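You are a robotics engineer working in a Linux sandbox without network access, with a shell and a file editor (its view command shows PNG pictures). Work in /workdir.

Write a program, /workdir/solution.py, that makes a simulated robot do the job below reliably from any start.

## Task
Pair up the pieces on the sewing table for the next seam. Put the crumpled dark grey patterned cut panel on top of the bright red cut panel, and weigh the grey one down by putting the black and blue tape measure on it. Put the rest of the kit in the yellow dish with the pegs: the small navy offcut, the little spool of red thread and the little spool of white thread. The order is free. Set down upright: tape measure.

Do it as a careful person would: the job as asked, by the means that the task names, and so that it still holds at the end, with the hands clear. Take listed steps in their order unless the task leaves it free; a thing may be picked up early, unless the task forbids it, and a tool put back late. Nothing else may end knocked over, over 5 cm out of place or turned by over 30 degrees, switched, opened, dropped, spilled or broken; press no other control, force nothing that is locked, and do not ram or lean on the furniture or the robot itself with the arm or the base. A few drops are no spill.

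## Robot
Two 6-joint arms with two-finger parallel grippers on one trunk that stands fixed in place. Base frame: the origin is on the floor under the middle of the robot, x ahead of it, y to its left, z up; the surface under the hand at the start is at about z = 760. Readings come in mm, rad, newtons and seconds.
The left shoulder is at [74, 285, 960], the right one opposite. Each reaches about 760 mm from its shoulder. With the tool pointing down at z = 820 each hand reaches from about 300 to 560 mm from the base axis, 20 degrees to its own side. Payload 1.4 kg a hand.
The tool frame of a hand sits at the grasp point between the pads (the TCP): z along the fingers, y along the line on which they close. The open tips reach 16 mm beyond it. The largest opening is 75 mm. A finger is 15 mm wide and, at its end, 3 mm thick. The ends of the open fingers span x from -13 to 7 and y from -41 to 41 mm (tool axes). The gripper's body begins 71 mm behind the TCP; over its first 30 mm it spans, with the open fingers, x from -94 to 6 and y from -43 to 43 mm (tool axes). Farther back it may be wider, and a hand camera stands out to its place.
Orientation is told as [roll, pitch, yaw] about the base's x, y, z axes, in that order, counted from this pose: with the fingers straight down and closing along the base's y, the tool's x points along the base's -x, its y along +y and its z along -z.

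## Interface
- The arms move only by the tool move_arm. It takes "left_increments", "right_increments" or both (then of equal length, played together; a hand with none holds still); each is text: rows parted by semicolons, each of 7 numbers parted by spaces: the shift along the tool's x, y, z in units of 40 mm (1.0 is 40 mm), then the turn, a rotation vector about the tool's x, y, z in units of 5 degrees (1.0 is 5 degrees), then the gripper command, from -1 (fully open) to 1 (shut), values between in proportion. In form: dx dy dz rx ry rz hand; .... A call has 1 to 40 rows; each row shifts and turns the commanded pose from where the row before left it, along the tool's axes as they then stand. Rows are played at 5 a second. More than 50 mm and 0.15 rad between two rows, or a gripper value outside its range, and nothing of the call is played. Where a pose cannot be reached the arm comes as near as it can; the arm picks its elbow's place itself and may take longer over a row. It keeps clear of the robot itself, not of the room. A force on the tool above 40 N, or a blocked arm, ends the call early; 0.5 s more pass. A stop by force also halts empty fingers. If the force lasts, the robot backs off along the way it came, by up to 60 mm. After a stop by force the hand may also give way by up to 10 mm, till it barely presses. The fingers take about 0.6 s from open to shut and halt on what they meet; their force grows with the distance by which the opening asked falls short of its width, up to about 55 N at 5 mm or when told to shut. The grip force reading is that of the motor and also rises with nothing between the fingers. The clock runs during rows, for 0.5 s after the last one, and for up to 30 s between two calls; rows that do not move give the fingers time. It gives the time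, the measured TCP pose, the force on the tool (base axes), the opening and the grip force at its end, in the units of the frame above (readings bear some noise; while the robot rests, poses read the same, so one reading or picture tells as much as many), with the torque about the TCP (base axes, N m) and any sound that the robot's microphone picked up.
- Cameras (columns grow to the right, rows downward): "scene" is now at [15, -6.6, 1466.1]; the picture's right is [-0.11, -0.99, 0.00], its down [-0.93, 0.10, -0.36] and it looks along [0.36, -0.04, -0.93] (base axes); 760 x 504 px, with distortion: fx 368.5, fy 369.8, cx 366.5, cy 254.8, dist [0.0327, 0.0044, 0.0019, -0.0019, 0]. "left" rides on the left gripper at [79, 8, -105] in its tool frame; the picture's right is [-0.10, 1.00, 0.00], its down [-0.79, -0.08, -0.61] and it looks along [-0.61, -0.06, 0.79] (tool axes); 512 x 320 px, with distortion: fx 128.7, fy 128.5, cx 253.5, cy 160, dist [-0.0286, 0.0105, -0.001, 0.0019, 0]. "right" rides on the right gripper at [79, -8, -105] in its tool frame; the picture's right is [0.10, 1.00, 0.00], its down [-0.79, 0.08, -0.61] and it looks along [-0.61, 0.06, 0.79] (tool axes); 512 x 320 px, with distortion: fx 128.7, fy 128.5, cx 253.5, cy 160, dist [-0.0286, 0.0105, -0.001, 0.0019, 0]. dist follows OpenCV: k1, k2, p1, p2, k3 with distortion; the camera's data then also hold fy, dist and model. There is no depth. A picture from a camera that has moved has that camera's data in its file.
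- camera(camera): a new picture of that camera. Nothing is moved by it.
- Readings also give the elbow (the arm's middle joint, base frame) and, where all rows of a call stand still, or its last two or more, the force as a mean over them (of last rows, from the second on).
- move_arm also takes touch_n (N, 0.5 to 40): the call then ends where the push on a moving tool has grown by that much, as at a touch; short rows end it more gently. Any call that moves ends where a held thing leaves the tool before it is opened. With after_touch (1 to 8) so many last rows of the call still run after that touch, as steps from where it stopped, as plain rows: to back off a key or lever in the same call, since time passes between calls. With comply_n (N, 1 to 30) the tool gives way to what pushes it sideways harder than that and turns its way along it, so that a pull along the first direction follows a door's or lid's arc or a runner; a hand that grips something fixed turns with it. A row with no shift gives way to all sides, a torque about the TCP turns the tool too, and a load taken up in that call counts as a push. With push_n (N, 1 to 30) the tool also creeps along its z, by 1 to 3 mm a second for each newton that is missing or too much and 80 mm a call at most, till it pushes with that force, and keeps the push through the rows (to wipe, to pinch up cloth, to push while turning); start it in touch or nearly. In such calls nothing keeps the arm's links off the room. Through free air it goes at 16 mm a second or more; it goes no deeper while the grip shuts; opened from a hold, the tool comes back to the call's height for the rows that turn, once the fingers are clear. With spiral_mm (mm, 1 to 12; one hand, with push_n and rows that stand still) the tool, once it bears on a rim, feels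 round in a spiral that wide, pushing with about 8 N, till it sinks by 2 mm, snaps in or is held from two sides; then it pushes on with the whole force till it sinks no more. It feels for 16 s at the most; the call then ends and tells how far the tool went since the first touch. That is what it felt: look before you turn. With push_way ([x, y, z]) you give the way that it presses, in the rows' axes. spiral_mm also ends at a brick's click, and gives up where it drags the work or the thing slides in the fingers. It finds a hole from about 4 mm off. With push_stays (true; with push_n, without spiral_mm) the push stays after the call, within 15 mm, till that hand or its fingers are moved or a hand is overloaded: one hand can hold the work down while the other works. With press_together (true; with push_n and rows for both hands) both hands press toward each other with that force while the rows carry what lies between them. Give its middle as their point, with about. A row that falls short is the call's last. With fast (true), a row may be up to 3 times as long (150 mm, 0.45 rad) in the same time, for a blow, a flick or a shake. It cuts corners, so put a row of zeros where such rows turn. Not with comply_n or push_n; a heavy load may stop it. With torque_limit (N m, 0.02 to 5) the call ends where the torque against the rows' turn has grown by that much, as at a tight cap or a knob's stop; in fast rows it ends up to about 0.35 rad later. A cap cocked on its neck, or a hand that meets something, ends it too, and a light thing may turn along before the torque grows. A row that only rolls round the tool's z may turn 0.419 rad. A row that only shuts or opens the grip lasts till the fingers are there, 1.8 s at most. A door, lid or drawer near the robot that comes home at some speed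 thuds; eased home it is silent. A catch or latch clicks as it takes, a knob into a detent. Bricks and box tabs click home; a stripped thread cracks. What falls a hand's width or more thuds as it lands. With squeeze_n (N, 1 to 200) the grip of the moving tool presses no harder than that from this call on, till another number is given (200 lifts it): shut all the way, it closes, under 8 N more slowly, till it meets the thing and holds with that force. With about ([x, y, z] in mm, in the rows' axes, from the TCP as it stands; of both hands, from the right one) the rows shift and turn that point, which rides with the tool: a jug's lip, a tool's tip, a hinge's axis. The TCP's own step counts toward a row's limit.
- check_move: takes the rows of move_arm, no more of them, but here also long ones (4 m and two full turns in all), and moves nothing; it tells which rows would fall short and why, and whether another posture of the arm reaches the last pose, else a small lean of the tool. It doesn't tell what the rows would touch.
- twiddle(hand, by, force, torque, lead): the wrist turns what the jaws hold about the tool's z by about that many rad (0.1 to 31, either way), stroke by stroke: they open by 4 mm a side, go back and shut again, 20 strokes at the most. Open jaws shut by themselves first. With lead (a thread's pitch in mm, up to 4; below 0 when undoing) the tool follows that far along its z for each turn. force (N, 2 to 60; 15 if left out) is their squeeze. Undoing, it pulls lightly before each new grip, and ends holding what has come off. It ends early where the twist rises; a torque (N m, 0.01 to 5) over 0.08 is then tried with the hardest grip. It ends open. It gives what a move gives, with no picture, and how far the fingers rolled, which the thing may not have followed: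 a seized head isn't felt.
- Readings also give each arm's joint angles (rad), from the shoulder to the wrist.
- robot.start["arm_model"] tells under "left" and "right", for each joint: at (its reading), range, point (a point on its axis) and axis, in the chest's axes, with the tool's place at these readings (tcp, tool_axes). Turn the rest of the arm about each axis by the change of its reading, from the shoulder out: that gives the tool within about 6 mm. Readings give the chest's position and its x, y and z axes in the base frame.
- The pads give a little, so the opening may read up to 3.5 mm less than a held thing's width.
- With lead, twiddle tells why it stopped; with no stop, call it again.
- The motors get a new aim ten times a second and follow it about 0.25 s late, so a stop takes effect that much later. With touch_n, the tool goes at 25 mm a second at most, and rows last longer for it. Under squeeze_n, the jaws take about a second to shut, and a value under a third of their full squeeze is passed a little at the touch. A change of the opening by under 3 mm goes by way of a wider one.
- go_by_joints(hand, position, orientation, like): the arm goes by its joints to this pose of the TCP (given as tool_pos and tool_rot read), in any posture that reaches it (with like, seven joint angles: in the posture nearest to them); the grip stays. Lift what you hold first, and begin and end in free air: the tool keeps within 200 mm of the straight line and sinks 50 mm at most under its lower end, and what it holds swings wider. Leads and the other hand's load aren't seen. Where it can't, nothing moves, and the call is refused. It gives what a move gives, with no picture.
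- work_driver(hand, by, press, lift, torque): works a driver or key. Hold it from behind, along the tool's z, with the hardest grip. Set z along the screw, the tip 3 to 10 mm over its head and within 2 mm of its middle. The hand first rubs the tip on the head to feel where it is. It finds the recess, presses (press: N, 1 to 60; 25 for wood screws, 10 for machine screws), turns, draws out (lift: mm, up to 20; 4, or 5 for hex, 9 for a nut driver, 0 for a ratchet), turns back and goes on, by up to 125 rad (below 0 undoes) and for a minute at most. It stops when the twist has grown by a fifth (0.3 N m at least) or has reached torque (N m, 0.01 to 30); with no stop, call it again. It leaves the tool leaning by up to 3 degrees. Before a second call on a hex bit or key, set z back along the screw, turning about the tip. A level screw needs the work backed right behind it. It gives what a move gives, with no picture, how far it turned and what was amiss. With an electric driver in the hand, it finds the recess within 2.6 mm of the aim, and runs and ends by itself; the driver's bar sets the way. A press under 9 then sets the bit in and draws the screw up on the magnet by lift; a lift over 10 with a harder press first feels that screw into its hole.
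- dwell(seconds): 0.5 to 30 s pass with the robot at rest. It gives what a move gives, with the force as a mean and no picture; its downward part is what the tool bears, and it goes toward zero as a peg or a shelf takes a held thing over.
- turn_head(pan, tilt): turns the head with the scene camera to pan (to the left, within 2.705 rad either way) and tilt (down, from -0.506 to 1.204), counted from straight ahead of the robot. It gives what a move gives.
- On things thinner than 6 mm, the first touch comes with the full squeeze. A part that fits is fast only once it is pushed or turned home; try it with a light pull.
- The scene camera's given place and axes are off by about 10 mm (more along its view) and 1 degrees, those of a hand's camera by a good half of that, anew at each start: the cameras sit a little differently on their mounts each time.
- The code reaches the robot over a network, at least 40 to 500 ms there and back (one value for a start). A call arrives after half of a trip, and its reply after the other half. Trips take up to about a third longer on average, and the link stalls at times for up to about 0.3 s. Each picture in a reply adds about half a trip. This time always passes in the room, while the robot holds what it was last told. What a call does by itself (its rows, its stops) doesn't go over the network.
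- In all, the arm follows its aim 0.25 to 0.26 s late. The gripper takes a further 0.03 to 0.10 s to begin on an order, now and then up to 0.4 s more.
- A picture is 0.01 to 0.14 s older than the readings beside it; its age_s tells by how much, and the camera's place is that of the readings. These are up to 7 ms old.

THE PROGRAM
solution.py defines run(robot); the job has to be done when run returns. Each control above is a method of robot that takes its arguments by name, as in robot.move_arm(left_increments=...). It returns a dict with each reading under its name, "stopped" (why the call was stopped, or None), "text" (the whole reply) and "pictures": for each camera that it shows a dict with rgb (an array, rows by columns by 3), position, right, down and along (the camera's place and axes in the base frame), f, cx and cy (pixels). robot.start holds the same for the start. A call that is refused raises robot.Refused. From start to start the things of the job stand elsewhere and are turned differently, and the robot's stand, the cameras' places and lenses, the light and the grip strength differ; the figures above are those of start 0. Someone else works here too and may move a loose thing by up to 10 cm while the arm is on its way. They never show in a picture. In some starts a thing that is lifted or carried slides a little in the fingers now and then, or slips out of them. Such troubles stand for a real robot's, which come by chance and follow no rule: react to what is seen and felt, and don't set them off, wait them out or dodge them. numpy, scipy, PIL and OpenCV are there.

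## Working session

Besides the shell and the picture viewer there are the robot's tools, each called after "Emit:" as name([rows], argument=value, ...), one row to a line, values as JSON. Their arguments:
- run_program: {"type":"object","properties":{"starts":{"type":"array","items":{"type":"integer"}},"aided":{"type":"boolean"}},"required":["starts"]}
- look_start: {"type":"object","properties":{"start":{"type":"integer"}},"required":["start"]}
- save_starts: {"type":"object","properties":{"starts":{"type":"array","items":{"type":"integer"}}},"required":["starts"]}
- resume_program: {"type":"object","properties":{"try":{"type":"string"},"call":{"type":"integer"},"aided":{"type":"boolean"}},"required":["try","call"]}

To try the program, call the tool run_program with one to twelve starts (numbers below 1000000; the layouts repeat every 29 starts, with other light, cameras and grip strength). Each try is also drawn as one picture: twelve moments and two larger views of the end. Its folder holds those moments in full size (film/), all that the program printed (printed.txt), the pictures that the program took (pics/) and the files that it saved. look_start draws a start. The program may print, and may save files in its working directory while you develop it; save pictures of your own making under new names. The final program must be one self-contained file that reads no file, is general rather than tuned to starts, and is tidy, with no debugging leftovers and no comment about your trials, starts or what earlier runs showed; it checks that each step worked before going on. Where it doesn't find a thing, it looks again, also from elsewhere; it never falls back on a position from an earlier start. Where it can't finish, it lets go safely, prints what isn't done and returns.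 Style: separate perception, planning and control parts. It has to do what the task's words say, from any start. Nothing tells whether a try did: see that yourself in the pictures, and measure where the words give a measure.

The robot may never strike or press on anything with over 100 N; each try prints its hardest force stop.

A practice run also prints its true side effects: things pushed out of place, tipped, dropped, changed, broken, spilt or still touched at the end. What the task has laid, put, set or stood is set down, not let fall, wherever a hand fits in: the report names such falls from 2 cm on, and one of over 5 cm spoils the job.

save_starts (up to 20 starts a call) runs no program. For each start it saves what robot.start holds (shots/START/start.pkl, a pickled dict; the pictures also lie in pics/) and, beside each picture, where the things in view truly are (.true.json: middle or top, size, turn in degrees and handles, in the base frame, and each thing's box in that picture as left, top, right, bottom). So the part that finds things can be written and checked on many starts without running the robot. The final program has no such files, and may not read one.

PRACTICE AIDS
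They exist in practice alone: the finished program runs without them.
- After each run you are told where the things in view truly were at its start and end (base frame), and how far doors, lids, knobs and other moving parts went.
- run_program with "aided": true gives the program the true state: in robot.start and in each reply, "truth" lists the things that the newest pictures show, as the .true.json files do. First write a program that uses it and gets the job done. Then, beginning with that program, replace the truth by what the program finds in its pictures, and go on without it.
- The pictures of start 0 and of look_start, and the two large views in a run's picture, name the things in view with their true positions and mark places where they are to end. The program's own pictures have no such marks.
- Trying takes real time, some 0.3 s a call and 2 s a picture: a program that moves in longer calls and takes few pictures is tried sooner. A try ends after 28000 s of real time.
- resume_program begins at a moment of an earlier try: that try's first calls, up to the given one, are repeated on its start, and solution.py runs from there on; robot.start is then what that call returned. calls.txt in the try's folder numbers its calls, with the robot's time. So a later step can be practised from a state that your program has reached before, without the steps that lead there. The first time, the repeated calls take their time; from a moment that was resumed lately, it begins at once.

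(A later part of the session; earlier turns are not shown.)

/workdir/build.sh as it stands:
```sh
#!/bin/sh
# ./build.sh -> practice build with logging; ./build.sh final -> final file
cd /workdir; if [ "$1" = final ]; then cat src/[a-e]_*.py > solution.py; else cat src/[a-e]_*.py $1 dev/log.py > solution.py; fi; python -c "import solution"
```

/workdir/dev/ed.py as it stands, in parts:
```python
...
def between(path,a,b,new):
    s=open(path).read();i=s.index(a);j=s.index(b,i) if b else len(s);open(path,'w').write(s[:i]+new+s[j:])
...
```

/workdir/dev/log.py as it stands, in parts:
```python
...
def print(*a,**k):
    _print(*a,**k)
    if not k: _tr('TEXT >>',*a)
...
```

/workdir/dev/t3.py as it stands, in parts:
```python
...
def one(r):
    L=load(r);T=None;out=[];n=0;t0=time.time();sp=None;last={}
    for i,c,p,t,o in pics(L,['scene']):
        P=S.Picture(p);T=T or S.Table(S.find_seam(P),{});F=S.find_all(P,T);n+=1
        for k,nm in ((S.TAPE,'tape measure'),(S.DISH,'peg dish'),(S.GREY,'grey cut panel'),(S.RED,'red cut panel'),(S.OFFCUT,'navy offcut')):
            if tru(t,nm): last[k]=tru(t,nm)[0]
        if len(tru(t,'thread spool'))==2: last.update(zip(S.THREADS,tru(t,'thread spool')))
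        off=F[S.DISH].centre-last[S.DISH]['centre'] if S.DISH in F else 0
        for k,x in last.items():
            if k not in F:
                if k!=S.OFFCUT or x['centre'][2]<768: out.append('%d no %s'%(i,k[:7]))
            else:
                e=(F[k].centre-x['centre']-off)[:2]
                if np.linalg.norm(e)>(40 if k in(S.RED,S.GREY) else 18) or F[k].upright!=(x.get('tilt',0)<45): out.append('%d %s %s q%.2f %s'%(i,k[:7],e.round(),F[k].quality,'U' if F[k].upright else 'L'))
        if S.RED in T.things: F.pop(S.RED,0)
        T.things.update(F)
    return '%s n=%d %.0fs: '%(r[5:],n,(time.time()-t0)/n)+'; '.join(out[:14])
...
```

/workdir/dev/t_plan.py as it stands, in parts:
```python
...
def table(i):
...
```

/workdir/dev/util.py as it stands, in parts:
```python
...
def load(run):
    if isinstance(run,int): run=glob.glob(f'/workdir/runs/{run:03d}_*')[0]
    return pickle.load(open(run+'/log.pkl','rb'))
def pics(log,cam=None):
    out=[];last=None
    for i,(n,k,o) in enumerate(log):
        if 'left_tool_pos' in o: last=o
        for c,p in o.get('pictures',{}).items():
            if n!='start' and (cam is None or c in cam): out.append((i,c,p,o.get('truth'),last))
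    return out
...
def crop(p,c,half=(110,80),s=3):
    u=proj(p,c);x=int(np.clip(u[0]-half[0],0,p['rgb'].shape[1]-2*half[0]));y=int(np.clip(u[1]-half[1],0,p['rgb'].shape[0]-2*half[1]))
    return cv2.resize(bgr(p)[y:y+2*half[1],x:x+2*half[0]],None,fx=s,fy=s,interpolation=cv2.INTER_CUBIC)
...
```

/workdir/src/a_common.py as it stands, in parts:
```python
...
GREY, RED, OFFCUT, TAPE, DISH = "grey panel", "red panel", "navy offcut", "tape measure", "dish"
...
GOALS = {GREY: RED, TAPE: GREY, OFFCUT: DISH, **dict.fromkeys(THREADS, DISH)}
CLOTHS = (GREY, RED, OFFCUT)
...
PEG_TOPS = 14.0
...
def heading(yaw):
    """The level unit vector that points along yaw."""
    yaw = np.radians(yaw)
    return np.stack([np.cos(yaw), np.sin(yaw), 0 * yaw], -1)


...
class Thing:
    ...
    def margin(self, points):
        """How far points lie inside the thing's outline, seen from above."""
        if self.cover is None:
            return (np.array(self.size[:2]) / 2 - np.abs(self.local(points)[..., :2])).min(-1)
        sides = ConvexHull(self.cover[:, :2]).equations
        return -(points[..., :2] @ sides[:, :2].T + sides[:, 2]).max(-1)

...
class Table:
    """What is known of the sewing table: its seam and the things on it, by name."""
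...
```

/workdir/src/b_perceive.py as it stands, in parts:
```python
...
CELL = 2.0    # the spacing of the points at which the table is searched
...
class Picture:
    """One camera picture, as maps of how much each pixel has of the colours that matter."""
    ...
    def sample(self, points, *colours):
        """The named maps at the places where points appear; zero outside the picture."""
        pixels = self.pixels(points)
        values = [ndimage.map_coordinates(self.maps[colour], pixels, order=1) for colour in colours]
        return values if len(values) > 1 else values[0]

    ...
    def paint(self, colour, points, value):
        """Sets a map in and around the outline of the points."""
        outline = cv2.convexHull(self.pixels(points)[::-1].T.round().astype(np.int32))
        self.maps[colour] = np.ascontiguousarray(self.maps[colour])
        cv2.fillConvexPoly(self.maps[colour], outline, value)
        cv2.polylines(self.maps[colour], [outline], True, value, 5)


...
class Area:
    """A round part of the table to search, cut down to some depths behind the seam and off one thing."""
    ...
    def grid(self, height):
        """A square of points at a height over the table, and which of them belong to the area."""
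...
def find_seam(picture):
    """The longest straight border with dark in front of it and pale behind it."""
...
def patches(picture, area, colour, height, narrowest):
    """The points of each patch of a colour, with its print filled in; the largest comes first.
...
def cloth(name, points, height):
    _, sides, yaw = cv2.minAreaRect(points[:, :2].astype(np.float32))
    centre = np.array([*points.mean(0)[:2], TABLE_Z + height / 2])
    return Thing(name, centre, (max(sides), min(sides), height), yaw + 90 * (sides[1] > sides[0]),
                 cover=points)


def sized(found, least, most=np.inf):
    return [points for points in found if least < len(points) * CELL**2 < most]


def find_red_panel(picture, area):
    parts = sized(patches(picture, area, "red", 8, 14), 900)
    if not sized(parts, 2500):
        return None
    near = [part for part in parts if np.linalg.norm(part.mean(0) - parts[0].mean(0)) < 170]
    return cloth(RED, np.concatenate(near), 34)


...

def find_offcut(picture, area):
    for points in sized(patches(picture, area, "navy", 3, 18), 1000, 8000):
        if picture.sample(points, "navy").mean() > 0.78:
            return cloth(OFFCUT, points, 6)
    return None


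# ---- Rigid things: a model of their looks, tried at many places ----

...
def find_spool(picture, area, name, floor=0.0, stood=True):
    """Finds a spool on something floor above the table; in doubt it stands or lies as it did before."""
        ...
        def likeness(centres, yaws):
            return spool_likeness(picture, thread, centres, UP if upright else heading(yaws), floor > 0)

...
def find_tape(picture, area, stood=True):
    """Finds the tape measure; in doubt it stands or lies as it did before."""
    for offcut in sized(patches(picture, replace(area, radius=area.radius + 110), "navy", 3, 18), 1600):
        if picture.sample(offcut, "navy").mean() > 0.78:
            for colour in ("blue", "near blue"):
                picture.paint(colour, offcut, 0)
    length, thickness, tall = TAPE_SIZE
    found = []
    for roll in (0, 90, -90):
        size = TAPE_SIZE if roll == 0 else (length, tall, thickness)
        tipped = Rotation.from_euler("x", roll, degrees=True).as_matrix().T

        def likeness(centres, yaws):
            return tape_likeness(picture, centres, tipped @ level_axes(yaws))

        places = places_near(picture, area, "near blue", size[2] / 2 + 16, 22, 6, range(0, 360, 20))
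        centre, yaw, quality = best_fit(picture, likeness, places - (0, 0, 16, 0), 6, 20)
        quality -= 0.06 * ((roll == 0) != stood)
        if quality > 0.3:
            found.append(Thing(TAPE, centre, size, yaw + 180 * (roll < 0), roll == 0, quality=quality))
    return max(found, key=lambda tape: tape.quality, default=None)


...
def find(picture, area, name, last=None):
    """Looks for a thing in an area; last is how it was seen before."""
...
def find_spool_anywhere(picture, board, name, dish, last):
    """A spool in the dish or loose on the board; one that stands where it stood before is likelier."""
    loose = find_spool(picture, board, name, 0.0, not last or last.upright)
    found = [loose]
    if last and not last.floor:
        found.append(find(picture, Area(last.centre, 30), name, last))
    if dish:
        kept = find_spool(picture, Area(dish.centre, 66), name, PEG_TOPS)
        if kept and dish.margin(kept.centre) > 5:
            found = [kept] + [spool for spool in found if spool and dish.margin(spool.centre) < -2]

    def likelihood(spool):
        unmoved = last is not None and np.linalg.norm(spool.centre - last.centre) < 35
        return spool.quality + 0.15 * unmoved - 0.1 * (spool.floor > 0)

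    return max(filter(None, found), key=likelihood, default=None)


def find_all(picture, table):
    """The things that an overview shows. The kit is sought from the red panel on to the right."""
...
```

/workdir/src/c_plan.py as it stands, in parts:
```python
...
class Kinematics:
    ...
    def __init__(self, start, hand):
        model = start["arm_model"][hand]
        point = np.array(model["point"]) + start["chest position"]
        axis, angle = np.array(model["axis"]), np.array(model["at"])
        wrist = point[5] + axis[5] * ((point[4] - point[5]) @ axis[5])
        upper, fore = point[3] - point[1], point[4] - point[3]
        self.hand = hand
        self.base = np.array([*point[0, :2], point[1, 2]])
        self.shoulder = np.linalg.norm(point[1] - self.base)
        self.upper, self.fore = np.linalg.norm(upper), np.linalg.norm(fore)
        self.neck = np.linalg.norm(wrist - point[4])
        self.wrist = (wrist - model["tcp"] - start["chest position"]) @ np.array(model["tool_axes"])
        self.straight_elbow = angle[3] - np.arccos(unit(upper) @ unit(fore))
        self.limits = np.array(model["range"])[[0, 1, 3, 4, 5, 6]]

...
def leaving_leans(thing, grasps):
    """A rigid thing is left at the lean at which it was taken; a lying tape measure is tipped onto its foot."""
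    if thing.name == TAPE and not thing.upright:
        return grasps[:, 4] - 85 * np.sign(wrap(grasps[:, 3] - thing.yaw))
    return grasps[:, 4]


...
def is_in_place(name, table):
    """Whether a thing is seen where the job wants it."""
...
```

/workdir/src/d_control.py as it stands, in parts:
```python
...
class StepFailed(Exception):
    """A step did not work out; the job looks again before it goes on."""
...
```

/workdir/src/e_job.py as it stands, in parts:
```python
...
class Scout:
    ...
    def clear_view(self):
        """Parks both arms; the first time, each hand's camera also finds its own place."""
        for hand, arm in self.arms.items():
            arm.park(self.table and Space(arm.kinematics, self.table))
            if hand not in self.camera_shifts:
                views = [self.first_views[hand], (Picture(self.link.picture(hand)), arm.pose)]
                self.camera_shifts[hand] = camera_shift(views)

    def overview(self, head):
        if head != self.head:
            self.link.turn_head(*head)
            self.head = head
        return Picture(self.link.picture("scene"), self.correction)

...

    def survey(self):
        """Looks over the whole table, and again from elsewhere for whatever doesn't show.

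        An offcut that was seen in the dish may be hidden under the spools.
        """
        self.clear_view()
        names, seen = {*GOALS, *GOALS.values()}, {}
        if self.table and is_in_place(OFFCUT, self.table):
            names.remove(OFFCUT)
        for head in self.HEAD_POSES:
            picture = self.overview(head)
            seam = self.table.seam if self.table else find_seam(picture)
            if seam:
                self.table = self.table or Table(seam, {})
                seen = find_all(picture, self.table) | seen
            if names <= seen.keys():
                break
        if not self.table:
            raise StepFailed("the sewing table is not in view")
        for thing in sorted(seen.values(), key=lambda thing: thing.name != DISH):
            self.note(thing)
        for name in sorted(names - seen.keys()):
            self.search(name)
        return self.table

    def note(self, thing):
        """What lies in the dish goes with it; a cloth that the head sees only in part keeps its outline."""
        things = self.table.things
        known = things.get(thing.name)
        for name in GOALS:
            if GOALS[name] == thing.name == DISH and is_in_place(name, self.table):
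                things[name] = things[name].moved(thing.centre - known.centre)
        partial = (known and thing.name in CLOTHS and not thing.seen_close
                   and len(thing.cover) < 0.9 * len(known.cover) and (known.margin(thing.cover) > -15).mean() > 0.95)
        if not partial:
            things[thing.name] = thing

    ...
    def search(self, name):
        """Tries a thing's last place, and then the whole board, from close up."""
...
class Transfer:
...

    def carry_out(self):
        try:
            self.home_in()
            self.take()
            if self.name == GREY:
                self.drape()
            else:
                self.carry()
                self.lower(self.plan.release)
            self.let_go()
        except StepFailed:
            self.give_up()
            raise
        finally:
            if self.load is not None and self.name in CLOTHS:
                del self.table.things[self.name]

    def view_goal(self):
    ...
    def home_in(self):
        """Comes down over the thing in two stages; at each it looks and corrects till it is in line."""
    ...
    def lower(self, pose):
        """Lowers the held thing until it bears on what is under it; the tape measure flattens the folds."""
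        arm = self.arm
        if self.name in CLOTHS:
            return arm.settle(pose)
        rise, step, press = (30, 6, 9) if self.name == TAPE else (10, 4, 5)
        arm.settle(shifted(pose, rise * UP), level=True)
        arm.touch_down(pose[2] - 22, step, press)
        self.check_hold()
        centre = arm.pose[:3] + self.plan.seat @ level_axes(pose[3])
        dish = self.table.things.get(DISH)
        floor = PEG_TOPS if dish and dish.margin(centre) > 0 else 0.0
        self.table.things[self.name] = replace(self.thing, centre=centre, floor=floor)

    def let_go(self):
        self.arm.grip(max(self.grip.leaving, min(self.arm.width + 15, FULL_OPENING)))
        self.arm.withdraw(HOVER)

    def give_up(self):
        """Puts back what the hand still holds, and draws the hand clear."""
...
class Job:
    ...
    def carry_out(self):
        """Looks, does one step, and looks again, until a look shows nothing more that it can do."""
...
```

```bash
cd /workdir && export OMP_NUM_THREADS=1 && cat > /tmp/x.py <<'E'
from dev.t2 import *
L=load('runs/010_start17')
for i,c,p,t,o in pics(L,['scene'])[:6]:
    x=tru(t,'tape measure')[0];P=S.Picture(p)
    f=S.find_tape(P,S.Area(np.array(x['centre']),100))
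    pts,ins=S.Area(np.array(x['centre']),40).grid(30)
    print(i,x['centre'],f and (f.centre,f.quality), np.percentile(P.sample(pts,'blue'),[80,90,95,99]), [ (len(q)*4,round(float(S.Picture(p).sample(q,'navy').mean()),2),q.mean(0)) for q in S.patches(S.Picture(p),S.Area(np.array(x['centre']),200),'navy',3,18)])
E
python /tmp/x.py 2>&1 | tail; PYTHONPATH=. python /tmp/x.py
```

```text
4 [514.0, 165.0, 793.0] (array([496.9, 168.6, 792.5]), np.float64(0.6226293670891047)) [0.5 0.8 0.9 1. ] [(1964, 0.76, array([501. , 174.1, 763. ])), (1276, 0.97, array([346.1,  84.6, 763. ]))]
26 [514.0, 165.0, 793.0] (array([496.9, 168.6, 792.5]), np.float64(0.6263520114459199)) [0.5 0.8 0.9 1. ] [(2016, 0.78, array([501.5, 174.4, 763. ])), (1280, 0.97, array([346.1,  84.4, 763. ]))]
32 [514.0, 165.0, 793.0] (array([496.9, 168.6, 792.5]), np.float64(0.6224815622203586)) [0.5 0.8 0.9 1. ] [(1996, 0.78, array([501.4, 174. , 763. ])), (1272, 0.97, array([346. ,  84.8, 763. ]))]
38 [514.0, 165.0, 793.0] (array([496.9, 168.6, 792.5]), np.float64(0.6262918057612182)) [0.5 0.8 0.9 1. ] [(1992, 0.77, array([501.4, 173.7, 763. ])), (1216, 0.98, array([345.9,  84.5, 763. ]))]
44 [514.0, 165.0, 793.0] (array([496.9, 168.6, 792.5]), np.float64(0.6301521955373618)) [0.5 0.8 0.9 1. ] [(1980, 0.77, array([501.3, 174.3, 763. ])), (1256, 0.98, array([345.7,  84.8, 763. ]))]
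50 [514.0, 165.0, 793.0] (array([496.9, 168.6, 792.5]), np.float64(0.6232344500570048)) [0.5 0.8 0.9 1. ] [(2020, 0.78, array([501.4, 174. , 763. ])), (1264, 0.98, array([346. ,  84.7, 763. ]))]Traceback (most recent call last):
  File "/tmp/x.py", line 1, in <module>
    from dev.t2 import *
  File "/workdir/dev/t2.py", line 2, in <module>
    from dev.util import *
  File "/workdir/dev/util.py", line 1, in <module>
    import sys,cv2,pickle,glob,json,numpy as np
ModuleNotFoundError: No module named 'cv2'
```

```bash
cd /workdir && export OMP_NUM_THREADS=1 && cat > /tmp/x.py <<'E'
from dev.t2 import *
def stats(P,x):
    c=np.array(x['centre']);out=[]
    for q in S.sized(S.patches(P,S.Area(c,130),'navy',3,18),1000):
        g=P.position+(c-P.position)*(763-P.position[2])/(c[2]-P.position[2])
        if np.linalg.norm(q.mean(0)-g)<35:
            n,b,l=P.sample(q,'navy','blue','light');return (len(q)*4,n.mean()*100,100*np.subtract(*np.percentile(l,[85,15])),100*np.subtract(*np.percentile(b,[85,15])))
R={}
for r in sorted(glob.glob('runs/0*')):
    try: L=load(r)
    except Exception: continue
    k=0
    for i,c,p,t,o in pics(L):
        if not t: continue
        if c=='scene':
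            k+=1
            if k>5: continue
        P=None
        for n in('tape measure','navy offcut'):
            x=tru(t,n)
            if not x or (c!='scene' and np.linalg.norm(np.array(x[0]['centre'])-p['position'])>300): continue
            P=P or S.Picture(p);s=stats(P,x[0])
            if s: R.setdefault((n,c=='scene',n[0]=='n' and x[0]['centre'][2]>768),[]).append(s)
for k,v in R.items(): print(k,len(v));print(np.percentile(v,[0,5,25,50,75,95,100],axis=0).T.round())
E
python /tmp/x.py 2>&1 | tail -40
```

```text
('navy offcut', True, False) 55
[[1512. 2940. 3060. 3204. 3326. 3372. 3392.]
 [  96.   97.   97.   97.   98.   98.   98.]
 [   4.    5.    5.    6.    6.   10.   11.]
 [   9.   10.   11.   13.   16.   18.   19.]]
('tape measure', True, False) 26
[[1256. 1333. 1521. 1940. 1976. 2382. 2444.]
 [  73.   74.   74.   75.   77.   78.   78.]
 [  49.   51.   55.   63.   66.   69.   71.]
 [  59.   61.   64.   69.   80.   82.   84.]]
('navy offcut', False, False) 100
[[1180. 1460. 2414. 3308. 3463. 3693. 4052.]
 [  95.   97.   98.   98.   98.   99.   99.]
 [   4.    5.    7.   17.   28.   58.   63.]
 [   4.    5.    9.   13.   15.   18.   21.]]
('tape measure', False, False) 20
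[[1008. 1038. 1221. 1478. 2165. 3243. 3296.]
 [  63.   72.   81.   95.   97.   98.   98.]
 [  13.   18.   31.   40.   51.   71.   79.]
 [   2.    4.   16.   23.   38.   95.   99.]]
('navy offcut', False, True) 58
[[1004. 1219. 2185. 2908. 3364. 3864. 4940.]
 [  91.   93.   97.   97.   98.   99.   99.]
 [   6.   10.   27.   45.   55.   70.   74.]
 [   5.    6.    9.   11.   15.   26.   31.]]
('navy offcut', True, True) 9
[[1920. 1970. 2100. 2708. 2736. 2858. 2916.]
 [  95.   96.   96.   97.   97.   97.   97.]
 [   9.   10.   14.   20.   22.   27.   31.]
 [  10.   11.   13.   14.   16.   18.   18.]]
```

```bash
cd /workdir && export OMP_NUM_THREADS=1 && python - <<'E'
from dev.ed import *
between(B,'def find_offcut','# ---- Rigid things','''def find_offcut(picture, area, least=1000):
    """The largest patch that is evenly navy, as the tape measure's case is not."""
    for points in sized(patches(picture, area, "navy", 3, 18), least, 8000):
        navy, blue = picture.sample(points, "navy", "blue")
        if navy.mean() > 0.88 and np.ptp(np.percentile(blue, (15, 85))) < 0.35:
            return cloth(OFFCUT, points, 6)
    return None


''')
between(B,'    for offcut in sized(patches(picture, replace','    length, thickness, tall','''    offcut = find_offcut(picture, replace(area, radius=area.radius + 110), 1600)
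    for colour in ("blue", "near blue") if offcut else ():
        picture.paint(colour, offcut.cover, 0)
''')
sub(B,'''    if not sized(parts, 2500):
        return None''','''    if sum(map(len, parts)) * CELL**2 < 2500:
        return None''')
sub(B,"UP if upright else heading(yaws), floor > 0)","UP if upright else heading(yaws), upright and floor > 0)")
sub(B,'''    """A spool in the dish or loose on the board; one that stands where it stood before is likelier."""''','''    """A spool loose on the board, likeliest where it was; or in the dish, if a hand may have left it there."""''')
sub(B,'''    if dish:
        kept''','''    elif dish:
        kept''')
between(E,'    def survey(self)','    def note(self','''    def survey(self):
        """Looks over the whole table, and again from elsewhere for whatever doesn't show."""
        self.clear_view()
        seen = set()
        for head in self.HEAD_POSES:
            picture = self.overview(head)
            seam = self.table.seam if self.table else find_seam(picture)
            if seam is None:
                continue
            self.table = self.table or Table(seam, {})
            for name, thing in find_all(picture, self.table).items():
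                if name not in seen:
                    seen.add(name)
                    self.note(thing)
            if not self.missing(seen):
                break
        if not self.table:
            raise StepFailed("the sewing table is not in view")
        for name in self.missing(seen):
            self.search(name)
        return self.table

    def missing(self, seen):
        """What was not seen, but for cloth that lies under what belongs on it."""
        covered = {name for name, sign in ((RED, GREY), (GREY, TAPE), (OFFCUT, OFFCUT))
                   if is_in_place(sign, self.table)}
        return sorted({*GOALS, *GOALS.values()} - seen - covered)

''')
sub(E,'''            self.let_go()
        except StepFailed:
            self.give_up()
            raise
        finally:
            if self.load is not None and self.name in CLOTHS:
                del self.table.things[self.name]
''','''            self.let_go()
        except StepFailed:
            self.give_up()
            raise
        finally:
            if self.load is not None:
                del self.table.things[self.name]
''')
sub(E,'''        self.table.things[self.name] = replace(self.thing, centre=centre, floor=floor)
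''','''        self.table.things[self.name] = replace(self.thing, centre=centre, floor=floor)
        self.load = None
''')
sub(E,'''    def carry_out(self):
        try:
            self.home_in()''','''    def carry_out(self):
        """A thing that was taken and not set down by touch has to be found anew."""
        try:
            self.home_in()''')
E
./build.sh && python -m dev.t3 '01*' 2>&1 | tail -12; python -m dev.t2 tape 2>&1 | tail -3
```

```text
010_start17 n=16 6s: 4 red pan [ 42. -26.] q1.00 U; 26 red pan [ 52. -46.] q1.00 U; 32 red pan [ 53. -46.] q1.00 U; 38 red pan [ 53. -46.] q1.00 U; 44 red pan [ 52. -46.] q1.00 U; 50 red pan [ 53. -46.] q1.00 U; 56 red pan [ 52. -46.] q1.00 U; 82 no grey pa; 82 red pan [ 54. -47.] q1.00 U; 103 no grey pa; 103 red pan [ 54. -46.] q1.00 U; 113 no grey pa; 113 red pan [ 54. -46.] q1.00 U; 133 no grey pa
010_start21 n=46 6s: 4 red pan [ 47. -21.] q1.00 U; 24 red pan [ 59. -60.] q1.00 U; 26 red pan [ 58. -61.] q1.00 U; 28 red pan [ 62. -59.] q1.00 U; 44 red pan [ 57. -63.] q1.00 U; 46 red pan [ 59. -62.] q1.00 U; 48 red pan [ 62. -59.] q1.00 U; 62 red pan [ 61. -62.] q1.00 U; 64 red pan [ 58. -63.] q1.00 U; 66 red pan [ 63. -59.] q1.00 U; 76 red pan [ 59. -60.] q1.00 U; 78 red pan [ 61. -63.] q1.00 U; 80 red pan [ 63. -59.] q1.00 U; 92 red pan [ 59. -61.] q1.00 U
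010_start7 n=10 5s: 97 white s [-64. 178.] q0.48 L; 120 white s [ 14. -16.] q0.93 L; 122 white s [ 14. -19.] q0.92 L; 124 white s [ 12. -15.] q0.98 L
011_start10 n=10 5s: 
011_start13 n=12 5s: 
011_start22 n=10 5s: 101 no red spo
011_start25 n=11 5s: 
011_start5 n=6 6s: 
011_start9 n=6 6s: 
17 28 [-1. -2.] y-2 q0.65 | 17 34 [-1. -1.] y-2 q0.66 | 17 40 [-1. -1.] y-0 q0.67 | 21 33 [-3. -4.] y-3 q0.62 | 21 35 [-2. -8.] y10 q0.48 | 21 37 [-1. -3.] y-0 q0.62 | 21 39 [-2. -3.] y-2 q0.61 | 21 149 [-2. -1.] y-0 q0.63 | 21 151 [-3. -1.] y-2 q0.66 | 7 27 [-9. -3.] y-0 q0.63 | 7 29 [-9. -5.] y-2 q0.65 | 10 39 [-5. 14.] y-12 q0.49 | 10 41 [-6. 11.] y-14 q0.49 | 13 28 [-1.  1.] y-7 q0.60 | 13 30 [-4. -3.] y-5 q0.50 | 22 27 [ 2. -0.] y-4 q0.60 | 22 29 [ 1. -1.] y-4 q0.55 | 25 28 [-4. -0.] y-0 q0.45 | 25 34 [-4. -1.] y-0 q0.46 | 25 40 [-3.  1.] y1 q0.50 | 25 46 [-4.  1.] y1 q0.46 | 25 52 [-5. -2.] y1 q0.50 | 25 58 [-4. -1.] y1 q0.48 | 5 27 [-8.  1.] y5 q0.65 | 5 29 [-6.  1.] y3 q0.62 | 9 26 [ 0. -3.] y-5 q0.69 | 9 28 [-3. -4.] y0 q0.73 | 2.8141415119171143
```

```bash
cd /workdir && export OMP_NUM_THREADS=1 && python - <<'E'
from dev.ed import *
between(B,'    loose = find_spool(picture, board','    def likelihood','''    was_loose = last is not None and not last.floor
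    found = [find_spool(picture, board, name, 0.0, not last or last.upright)]
    if was_loose:
        found.append(find(picture, Area(last.centre, 30), name, last))
    if dish:
        found = [spool for spool in found if spool and dish.margin(spool.centre) < -2]
    if dish and not was_loose:
        kept = find_spool(picture, Area(dish.centre, 66), name, PEG_TOPS)
        found.append(kept if kept and dish.margin(kept.centre) > 5 else None)

''')
sub('dev/t3.py',"P=S.Picture(p);T=T or S.Table(S.find_seam(P),{});F=","""P=S.Picture(p);T=T or S.Table(S.find_seam(P),{})
        if len(tru(t,'thread spool'))==2:
            for k,x in zip(S.THREADS,tru(t,'thread spool')):
                if x['centre'][2]>786: T.things.pop(k,0)
        F=""")
E
./build.sh && python -m dev.t3 '01*_start[72]*' 2>&1 | cut -c1-300 | tail -12; cat > /tmp/x.py <<'E'
from dev.t2 import *
ims=[]
for r,k in(('010_start7',97),('010_start7',120),('011_start22',101)):
  for i,c,p,t,o in pics(load('runs/'+r),['scene']):
    if i==k:
        print([(x['centre'],x['tilt']) for x in tru(t,'thread spool')]);ims.append(crop(p,tru(t,'peg dish')[0]['centre'],(100,70),3))
cv2.imwrite('view/a.png',np.hstack(ims))
E
rm view/a.png; python /tmp/x.py
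```

```text
010_start21 n=46 6s: 4 red pan [ 47. -21.] q1.00 U; 24 red pan [ 59. -60.] q1.00 U; 26 red pan [ 58. -61.] q1.00 U; 28 red pan [ 62. -59.] q1.00 U; 44 red pan [ 57. -63.] q1.00 U; 46 red pan [ 59. -62.] q1.00 U; 48 red pan [ 62. -59.] q1.00 U; 62 red pan [ 61. -62.] q1.00 U; 64 red pan [ 58. -63.] q
010_start7 n=10 5s: 97 no white s
011_start22 n=10 5s: 
011_start25 n=11 5s: 
[([326.0, -424.0, 796.0], 1), ([407.0, -636.0, 781.0], 0)]
[([326.0, -424.0, 796.0], 1), ([349.0, -475.0, 796.0], 4)]
[([285.0, -253.0, 796.0], 3), ([423.0, -289.0, 781.0], 0)]
```

Emit:
run_program(starts=[9,25,17,21], aided=true)

```text
start 9: the program ran to its end; ended at 212 s after 128 calls; force stops 0; side effects: none; picture: runs/012_start9/film.png
truly, at the start (base frame, mm): grey cut panel middle [682.0, 81.0, 769.0], its own corners [[605.0, 132.0, 760.0], [600.0, 30.0, 760.0], [753.0, 34.0, 760.0], [765.0, 115.0, 761.0]], 59% lying open; red cut panel middle [432.0, -20.0, 770.0], its own corners [[347.0, 33.0, 760.0], [363.0, -143.0, 760.0], [523.0, -71.0, 761.0], [516.0, 62.0, 760.0]], 55% lying open; tape measure middle [545.0, -281.0, 793.0], turned -127.0 degrees; navy offcut middle [390.0, -243.0, 762.0], its own corners [[352.0, -214.0, 760.0], [358.0, -273.0, 762.0], [427.0, -273.0, 760.0], [421.0, -215.0, 767.0]], 100% lying open; peg dish middle [394.0, -380.0, 772.0], turned -90.0 degrees; thread spool middle [536.0, -374.0, 781.0], turned 45.0 degrees; thread spool middle [588.0, -361.0, 781.0], turned -68.0 degrees; clothes peg middle [368.0, -380.0, 769.0], turned -90.0 degrees; clothes peg middle [394.0, -380.0, 769.0], turned -90.0 degrees; clothes peg middle [420.0, -380.0, 769.0], turned -90.0 degrees
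truly, at the end (base frame, mm): grey cut panel middle [437.0, 0.0, 772.0], its own corners [[391.0, 55.0, 781.0], [356.0, -13.0, 805.0], [488.0, -65.0, 771.0], [493.0, 32.0, 768.0]], 45% lying open; red cut panel middle [430.0, -7.0, 767.0], its own corners [[347.0, 33.0, 760.0], [360.0, -112.0, 760.0], [524.0, -54.0, 760.0], [517.0, 61.0, 760.0]], 49% lying open; tape measure middle [441.0, 3.0, 798.0], turned -137.0 degrees; navy offcut middle [392.0, -374.0, 775.0], its own corners [[349.0, -352.0, 773.0], [365.0, -409.0, 774.0], [434.0, -396.0, 774.0], [418.0, -339.0, 780.0]], 100% lying open; peg dish middle [394.0, -380.0, 772.0], turned -90.0 degrees; thread spool middle [384.0, -403.0, 796.0], turned 33.0 degrees; thread spool middle [401.0, -368.0, 796.0], turned -3.0 degrees; clothes peg middle [368.0, -380.0, 769.0], turned -90.0 degrees; clothes peg middle [420.0, -380.0, 769.0], turned -90.0 degrees; motor switch middle [305.0, -782.0, 670.0], turned to -0.0 degrees (shut 0.0, open 44.0)
truly, parts that move: motor switch turns from 0 (shut) to 44 (open) degrees: -0 at the start, -0 to -0 on the way, -0 at the end; needle bar slides from 0 (shut) to 18 (open) mm: 0 at the start, 0 to 0 on the way, 0 at the end; presser foot slides from 0 (shut) to 8 (open) mm: -0 at the start, -0 to -0 on the way, -0 at the end; looper cover door turns from 0 (shut) to 80 (open) degrees: -0 at the start, -0 to -0 on the way, -0 at the end; middle needle tension knob turns from 0 (shut) to 180 (open) degrees: 90 at the start, 90 to 90 on the way, 90 at the end; looper tension knob turns from 0 (shut) to 180 (open) degrees: 90 at the start, 90 to 90 on the way, 90 at the end; spreader tension knob turns from 0 (shut) to 180 (open) degrees: 90 at the start, 90 to 90 on the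 way, 90 at the end; right needle tension knob turns from 0 (shut) to 180 (open) degrees: 90 at the start, 90 to 90 on the way, 90 at the end
real 606

start 25: the program ran to its end; ended at 689 s after 285 calls; force stops 0; side effects: tape measure tipped; red panel was pushed out of place; picture: runs/012_start25/film.png
truly, at the start (base frame, mm): grey cut panel middle [582.0, 281.0, 769.0], its own corners [[505.0, 332.0, 760.0], [500.0, 230.0, 760.0], [653.0, 234.0, 760.0], [665.0, 315.0, 761.0]], 59% lying open; red cut panel middle [332.0, 180.0, 770.0], its own corners [[247.0, 233.0, 760.0], [263.0, 57.0, 760.0], [423.0, 129.0, 761.0], [416.0, 262.0, 760.0]], 55% lying open; tape measure middle [359.0, -126.0, 793.0], turned 64.0 degrees; navy offcut middle [290.0, -43.0, 762.0], its own corners [[252.0, -14.0, 760.0], [258.0, -73.0, 762.0], [327.0, -73.0, 760.0], [321.0, -15.0, 767.0]], 100% lying open; peg dish middle [335.0, -260.0, 772.0], turned -90.0 degrees; thread spool middle [434.0, -238.0, 781.0], turned -17.0 degrees; thread spool middle [407.0, -420.0, 781.0], turned -139.0 degrees; clothes peg middle [309.0, -260.0, 769.0], turned -90.0 degrees; clothes peg middle [335.0, -260.0, 769.0], turned -90.0 degrees; clothes peg middle [361.0, -260.0, 769.0], turned -90.0 degrees; left needle tension knob middle [608.0, -303.0, 1031.0], turned to 90.0 degrees (shut 0.0, open 180.0); middle needle tension knob middle [608.0, -325.0, 979.0], turned to 90.0 degrees (shut 0.0, open 180.0); right needle tension knob middle [614.0, -345.0, 936.0], turned to 90.0 degrees (shut 0.0, open 180.0); spreader tension knob middle [613.0, -358.0, 889.0], turned to 90.0 degrees (shut 0.0, open 180.0); looper tension knob middle [604.0, -365.0, 851.0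], turned to 90.0 degrees (shut 0.0, open 180.0); phone middle [605.0, -124.0, 818.0], turned 90.0 degrees
truly, at the end (base frame, mm): grey cut panel middle [383.0, 275.0, 784.0], its own corners [[329.0, 296.0, 771.0], [419.0, 279.0, 818.0], [359.0, 234.0, 799.0], [347.0, 299.0, 760.0]], 20% lying open; red cut panel middle [350.0, 227.0, 797.0], its own corners [[401.0, 236.0, 815.0], [296.0, 165.0, 764.0], [399.0, 249.0, 760.0], [280.0, 208.0, 812.0]], 19% lying open; tape measure middle [360.0, 211.0, 777.0], turned 98.0 degrees; navy offcut middle [335.0, -271.0, 775.0], its own corners [[378.0, -253.0, 776.0], [325.0, -228.0, 775.0], [291.0, -288.0, 774.0], [345.0, -313.0, 770.0]], 100% lying open; peg dish middle [335.0, -260.0, 772.0], turned -90.0 degrees; thread spool middle [350.0, -234.0, 796.0], turned 10.0 degrees; thread spool middle [319.0, -286.0, 796.0], turned -125.0 degrees; motor switch middle [205.0, -582.0, 670.0], turned to -0.0 degrees (shut 0.0, open 44.0); lamp switch middle [205.0, -638.0, 680.0], turned to 44.0 degrees (shut 0.0, open 44.0); clothes peg middle [309.0, -260.0, 769.0], turned -90.0 degrees; clothes peg middle [335.0, -260.0, 769.0], turned -90.0 degrees; clothes peg middle [361.0, -260.0, 769.0], turned -90.0 degrees
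truly, parts that move: left needle tension knob turns from 0 (shut) to 180 (open) degrees: 90 at the start, 90 to 90 on the way, 90 at the end; middle needle tension knob turns from 0 (shut) to 180 (open) degrees: 90 at the start, 90 to 90 on the way, 90 at the end; right needle tension knob turns from 0 (shut) to 180 (open) degrees: 90 at the start, 90 to 90 on the way, 90 at the end; spreader tension knob turns from 0 (shut) to 180 (open) degrees: 90 at the start, 90 to 90 on the way, 90 at the end; looper tension knob turns from 0 (shut) to 180 (open) degrees: 90 at the start, 90 to 90 on the way, 90 at the end; looper cover door turns from 0 (shut) to 80 (open) degrees: -0 at the start, -0 to -0 on the way, -0 at the end; oil filler lid turns from 0 (shut) to 110 (open) degrees: -0 at the start, -0 to -0 on the way, -0 at the end; needle bar slides from 0 (shut) to 18 (open) mm: 0 at the start, 0 to 0 on the way, 0 at the end
Looking again: the left arm has no safe way to move the grey panel
Looking again: the left arm has no safe way to move the grey panel
Looking again: the grey panel does not show from the left hand
solution.py:890: RuntimeWarning: Mean of empty slice.
  spot = panel.cover[np.abs(along - np.percentile(along, 1) - inset) < 10].mean(0)
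  ret = um.true_divide(
Not done: the grey panel is not on the red panel.
Not done: the tape measure is not on the grey panel.
real 1466

start 17: the program ran to its end; ended at 301 s after 143 calls; force stops 0; side effects: none; picture: runs/012_start17/film.png
truly, at the start (base frame, mm): grey cut panel middle [318.0, 504.0, 769.0], its own corners [[228.0, 485.0, 760.0], [297.0, 411.0, 760.0], [403.0, 521.0, 760.0], [353.0, 587.0, 761.0]], 59% lying open; red cut panel middle [214.0, 256.0, 770.0], its own corners [[116.0, 233.0, 760.0], [251.0, 120.0, 760.0], [314.0, 284.0, 761.0], [215.0, 374.0, 760.0]], 55% lying open; tape measure middle [514.0, 165.0, 793.0], turned -76.0 degrees; navy offcut middle [342.0, 69.0, 762.0], its own corners [[294.0, 62.0, 760.0], [340.0, 25.0, 762.0], [389.0, 74.0, 760.0], [344.0, 110.0, 767.0]], 100% lying open; peg dish middle [538.0, -64.0, 772.0], turned -45.0 degrees; thread spool middle [483.0, 87.0, 781.0], turned 112.0 degrees; thread spool middle [626.0, -157.0, 781.0], turned 102.0 degrees; pair of shorts middle [462.0, 442.0, 773.0], its own corners (two of the hem, then the upper outer ends) [[257.0, 398.0, 762.0], [446.0, 227.0, 763.0], [628.0, 517.0, 792.0], [522.0, 626.0, 778.0]], the middle of its top edge [573.0, 568.0, 768.0], 67% lying open; phone connector middle [249.0, 533.0, 763.0], turned -45.0 degrees; small printed cut panel middle [444.0, 525.0, 768.0], its own corners [[356.0, 514.0, 791.0], [421.0, 430.0, 760.0], [524.0, 544.0, 761.0], [438.0, 631.0, 773.0]], 60% lying open; needle bar middle [629.0, 344.0, 883.0], slid to 0.0 (shut 0.0, open 18.0); foot pressure knob middle [637.0, 356.0, 1074.0], turned to 90.0 degrees (shut 0.0, open 180.0); clothes peg middle [520.0, -83.0, 769.0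], turned -45.0 degrees; presser foot middle [635.0, 351.0, 853.0], slid to -0.0 (shut 0.0, open 8.0); clothes peg middle [538.0, -64.0, 769.0], turned -45.0 degrees; phone middle [621.0, 235.0, 818.0], turned 135.0 degrees
truly, at the end (base frame, mm): grey cut panel middle [249.0, 252.0, 774.0], its own corners [[271.0, 326.0, 767.0], [229.0, 297.0, 785.0], [211.0, 191.0, 796.0], [304.0, 195.0, 774.0]], 39% lying open; red cut panel middle [212.0, 261.0, 768.0], its own corners [[116.0, 233.0, 760.0], [256.0, 126.0, 761.0], [323.0, 293.0, 760.0], [215.0, 374.0, 760.0]], 58% lying open; tape measure middle [282.0, 250.0, 795.0], turned -60.0 degrees; navy offcut middle [539.0, -66.0, 775.0], its own corners [[493.0, -76.0, 775.0], [541.0, -110.0, 779.0], [585.0, -56.0, 774.0], [537.0, -23.0, 778.0]], 100% lying open; peg dish middle [538.0, -64.0, 772.0], turned -45.0 degrees; thread spool middle [510.0, -59.0, 796.0], turned 100.0 degrees; thread spool middle [560.0, -68.0, 796.0], turned 87.0 degrees; large thread cone middle [272.0, 700.0, 1004.0], turned -45.0 degrees; phone connector middle [249.0, 533.0, 763.0], turned -44.0 degrees; mottled offcut middle [277.0, 718.0, 772.0], its own corners [[208.0, 696.0, 760.0], [255.0, 645.0, 766.0], [340.0, 731.0, 795.0], [274.0, 800.0, 762.0]], 54% lying open; charging cable middle [362.0, 641.0, 796.0]; large thread cone middle [374.0, 757.0, 1012.0], turned -45.0 degrees; small printed cut panel middle [443.0, 526.0, 767.0], its own corners [[336.0, 518.0, 763.0], [421.0, 430.0, 760.0], [524.0, 544.0, 761.0], [440.0, 632.0, 774.0]], 64% lying open; pair of shorts middle [462.0, 443.0, 773.0], its own corners (two of the hem, then the upper outer ends) [[256.0, 396.0, 762.0], [446.0, 227.0, 763.0], [628.0, 517.0, 792.0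], [522.0, 626.0, 778.0]], the middle of its top edge [573.0, 568.0, 768.0], 68% lying open; phone charger middle [460.0, 703.0, 818.0], turned -17.0 degrees; extension socket block middle [460.0, 703.0, 774.0], turned -17.0 degrees
truly, parts that move: needle bar slides from 0 (shut) to 18 (open) mm: 0 at the start, 0 to 0 on the way, 0 at the end; foot pressure knob turns from 0 (shut) to 180 (open) degrees: 90 at the start, 90 to 90 on the way, 90 at the end; presser foot slides from 0 (shut) to 8 (open) mm: -0 at the start, -0 to -0 on the way, -0 at the end; looper cover door turns from 0 (shut) to 80 (open) degrees: -0 at the start, -0 to -0 on the way, -0 at the end; presser foot lever turns from 0 (shut) to 70 (open) degrees: -0 at the start, -0 to -0 on the way, -0 at the end; middle needle tension knob turns from 0 (shut) to 180 (open) degrees: 90 at the start, 90 to 90 on the way, 90 at the end; looper tension knob turns from 0 (shut) to 180 (open) degrees: 90 at the start, 90 to 90 on the way, 90 at the end; spreader tension knob turns from 0 (shut) to 180 (open) degrees: 90 at the start, 90 to 90 on the way, 90 at the end
Looking again: the tape measure slid in the fingers
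real 738

start 21: the program ran to its end; ended at 296 s after 138 calls; force stops 0; side effects: red panel is still touched; picture: runs/012_start21/film.png
truly, at the start (base frame, mm): grey cut panel middle [283.0, 540.0, 769.0], its own corners [[193.0, 521.0, 760.0], [262.0, 446.0, 760.0], [367.0, 557.0, 760.0], [318.0, 622.0, 761.0]], 59% lying open; red cut panel middle [179.0, 291.0, 770.0], its own corners [[81.0, 268.0, 760.0], [216.0, 155.0, 760.0], [278.0, 320.0, 761.0], [179.0, 409.0, 760.0]], 55% lying open; tape measure middle [435.0, 100.0, 793.0], turned -33.0 degrees; navy offcut middle [307.0, 104.0, 762.0], its own corners [[259.0, 98.0, 760.0], [305.0, 61.0, 762.0], [354.0, 109.0, 760.0], [308.0, 145.0, 767.0]], 100% lying open; peg dish middle [525.0, -51.0, 772.0], turned -45.0 degrees; thread spool middle [613.0, 43.0, 781.0], turned -171.0 degrees; thread spool middle [711.0, -97.0, 781.0], turned -148.0 degrees; pair of shorts middle [427.0, 478.0, 773.0], its own corners (two of the hem, then the upper outer ends) [[222.0, 434.0, 762.0], [410.0, 262.0, 763.0], [592.0, 553.0, 792.0], [486.0, 662.0, 778.0]], the middle of its top edge [538.0, 604.0, 768.0], 67% lying open; needle bar middle [594.0, 379.0, 883.0], slid to 0.0 (shut 0.0, open 18.0); presser foot middle [600.0, 386.0, 853.0], slid to -0.0 (shut 0.0, open 8.0); phone middle [586.0, 270.0, 818.0], turned 135.0 degrees; clothes peg middle [507.0, -70.0, 769.0], turned -45.0 degrees; small printed cut panel middle [408.0, 561.0, 768.0], its own corners [[321.0, 550.0, 791.0], [386.0, 466.0, 760.0], [488.0, 580.0, 761.0], [402.0, 667.0, 773.0]], 60% lying open; presser foot lever middle [631.0, 447.0, 904.0], turned to -0.0 degrees (shut 0.0, open 70.0); clothes peg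 middle [525.0, -51.0, 769.0], turned -45.0 degrees; clothes peg middle [544.0, -33.0, 769.0], turned -45.0 degrees
truly, at the end (base frame, mm): grey cut panel middle [221.0, 299.0, 773.0], its own corners [[233.0, 370.0, 760.0], [180.0, 312.0, 773.0], [268.0, 253.0, 762.0], [256.0, 280.0, 795.0]], 29% lying open; red cut panel middle [171.0, 295.0, 769.0], its own corners [[81.0, 268.0, 760.0], [219.0, 163.0, 761.0], [272.0, 332.0, 760.0], [179.0, 409.0, 760.0]], 54% lying open; tape measure middle [239.0, 314.0, 796.0], turned 92.0 degrees; navy offcut middle [521.0, -42.0, 777.0], its own corners [[486.0, -60.0, 774.0], [502.0, -73.0, 776.0], [563.0, -41.0, 774.0], [541.0, -30.0, 774.0]], 66% lying open; peg dish middle [525.0, -51.0, 772.0], turned -45.0 degrees; thread spool middle [530.0, -74.0, 795.0], turned 166.0 degrees; thread spool middle [491.0, -21.0, 778.0], turned -52.0 degrees; phone connector middle [213.0, 569.0, 763.0], turned -45.0 degrees; charging cable middle [323.0, 678.0, 799.0]; mottled offcut middle [242.0, 754.0, 772.0], its own corners [[172.0, 731.0, 760.0], [220.0, 681.0, 766.0], [305.0, 766.0, 795.0], [238.0, 836.0, 762.0]], 54% lying open; small printed cut panel middle [407.0, 562.0, 767.0], its own corners [[300.0, 554.0, 763.0], [386.0, 466.0, 760.0], [488.0, 580.0, 761.0], [405.0, 668.0, 774.0]], 64% lying open; pair of shorts middle [427.0, 478.0, 773.0], its own corners (two of the hem, then the upper outer ends) [[221.0, 433.0, 762.0], [410.0, 262.0, 763.0], [592.0, 553.0, 792.0], [486.0, 662.0, 778.0]], the middle of its top edge [538.0, 604.0, 768.0], 68% lying open; phone charger middle [424.0, 738.0, 818.0], turned -17.0 degrees; extension socket block middle [424.0, 738.0, 774.0], turned -17.0 degrees
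truly, parts that move: needle bar slides from 0 (shut) to 18 (open) mm: 0 at the start, 0 to 0 on the way, 0 at the end; presser foot slides from 0 (shut) to 8 (open) mm: -0 at the start, -0 to -0 on the way, -0 at the end; presser foot lever turns from 0 (shut) to 70 (open) degrees: -0 at the start, -0 to -0 on the way, -0 at the end; foot pressure knob turns from 0 (shut) to 180 (open) degrees: 90 at the start, 90 to 90 on the way, 90 at the end; looper cover door turns from 0 (shut) to 80 (open) degrees: -0 at the start, -0 to -0 on the way, -0 at the end; middle needle tension knob turns from 0 (shut) to 180 (open) degrees: 90 at the start, 90 to 90 on the way, 90 at the end; looper tension knob turns from 0 (shut) to 180 (open) degrees: 90 at the start, 90 to 90 on the way, 90 at the end; spreader tension knob turns from 0 (shut) to 180 (open) degrees: 90 at the start, 90 to 90 on the way, 90 at the end
real 1233
```

```bash
cd /workdir && python -m dev.rep '012_start25' 'STEP|SIGHT|TEXT|SEAT' 0 140
```

```text
== runs/012_start25
6 STEP grey panel Plan l [525 289 776 2 40 0] [295 206 795 -45 15 0] c5
8 SIGHT red panel [321 173 777 ] y19 q1.00 199x181
10 SIGHT grey panel [557 283 773 ] y180 q1.00 130x70
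12 SIGHT grey panel [553 277 773 ] y83 q1.00 169x133
14 TEXT >> Looking again: the left arm has no safe way to move the grey panel
16 STEP grey panel Plan l [523 289 776 -0 40 0] [290 205 795 -45 5 0] c5
18 SIGHT red panel [321 174 777 ] y19 q1.00 199x181
20 SIGHT grey panel [558 283 773 ] y0 q1.00 132x72
22 SIGHT grey panel [567 273 773 ] y82 q1.00 154x103
24 TEXT >> Looking again: the left arm has no safe way to move the grey panel
26 STEP grey panel Plan l [523 289 776 -0 40 0] [290 205 795 -45 5 0] c5
28 SIGHT red panel [321 174 777 ] y18 q1.00 198x181
30 SIGHT grey panel [556 284 773 ] y3 q1.00 134x74
32 SIGHT grey panel [557 274 773 ] y171 q1.00 128x68
40 SEAT [0 0 0]
48 TRUE grey c [310, 180, 785] tilt 0 yaw None; red cu [330, 186, 769] tilt 0 yaw None
48 STEP tape measure Plan r [ 356 -122 792 72 25 0] [308 188 796 60 25 0] c3
50 SIGHT grey panel [310 199 773 ] y135 q1.00 163x100
52 SIGHT tape measure [ 355 -127 794] y69 q0.46
54 SIGHT tape measure [ 356 -126 795] y66 q0.39
57 SEAT [ 0 0 -0]
62 SEAT [-2 -0 3 ]
64 SEAT [-6 0 1]
76 TRUE grey c [308, 245, 773] tilt 0 yaw None; red cu [331, 236, 766] tilt 0 yaw None; tape m [322, 213, 796] tilt 3 yaw 61.0
76 STEP grey panel Plan l [277 269 776 -63 40 0] [ 373 269 795 -105 25 0] c38
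78 SIGHT red panel [332 210 777 ] y95 q1.00 179x173
80 SIGHT grey panel [287 256 773 ] y23 q1.00 95x58
82 SIGHT grey panel [287 256 773 ] y23 q1.00 95x58
84 TEXT >> Looking again: the grey panel does not show from the left hand
86 STEP navy offcut Plan r [285 -41 776 90 0 0] [ 330 -262 799 -0 0 0] c2
88 SIGHT navy offcut [287 -43 763] y180 q1.00 66x54
90 SIGHT navy offcut [287 -43 763 ] y180 q1.00 66x54
97 SEAT [0 0 0]
101 SIGHT dish [ 330 -259 772] y89 q0.83
108 TRUE navy o [332, -260, 777] tilt 0 yaw None
108 STEP grey panel Plan l [281 270 776 -64 40 0] [ 374 272 795 -105 25 0] c42
110 SIGHT red panel [333 210 777 ] y7 q1.00 176x175
112 SIGHT grey panel [285 254 773 ] y108 q1.00 199x103
114 SIGHT grey panel [281 279 773 ] y146 q1.00 124x98
116 SIGHT grey panel [284 281 773 ] y134 q1.00 123x121
118 SIGHT grey panel [279 280 773 ] y141 q1.00 131x94
120 SIGHT grey panel [284 280 773 ] y139 q1.00 125x96
127 SEAT [0 0 0]
135 TRUE grey c [383, 275, 784] tilt 0 yaw None; red cu [350, 227, 797] tilt 0 yaw None; tape m [360, 211, 777] tilt 90 yaw 98.0
```

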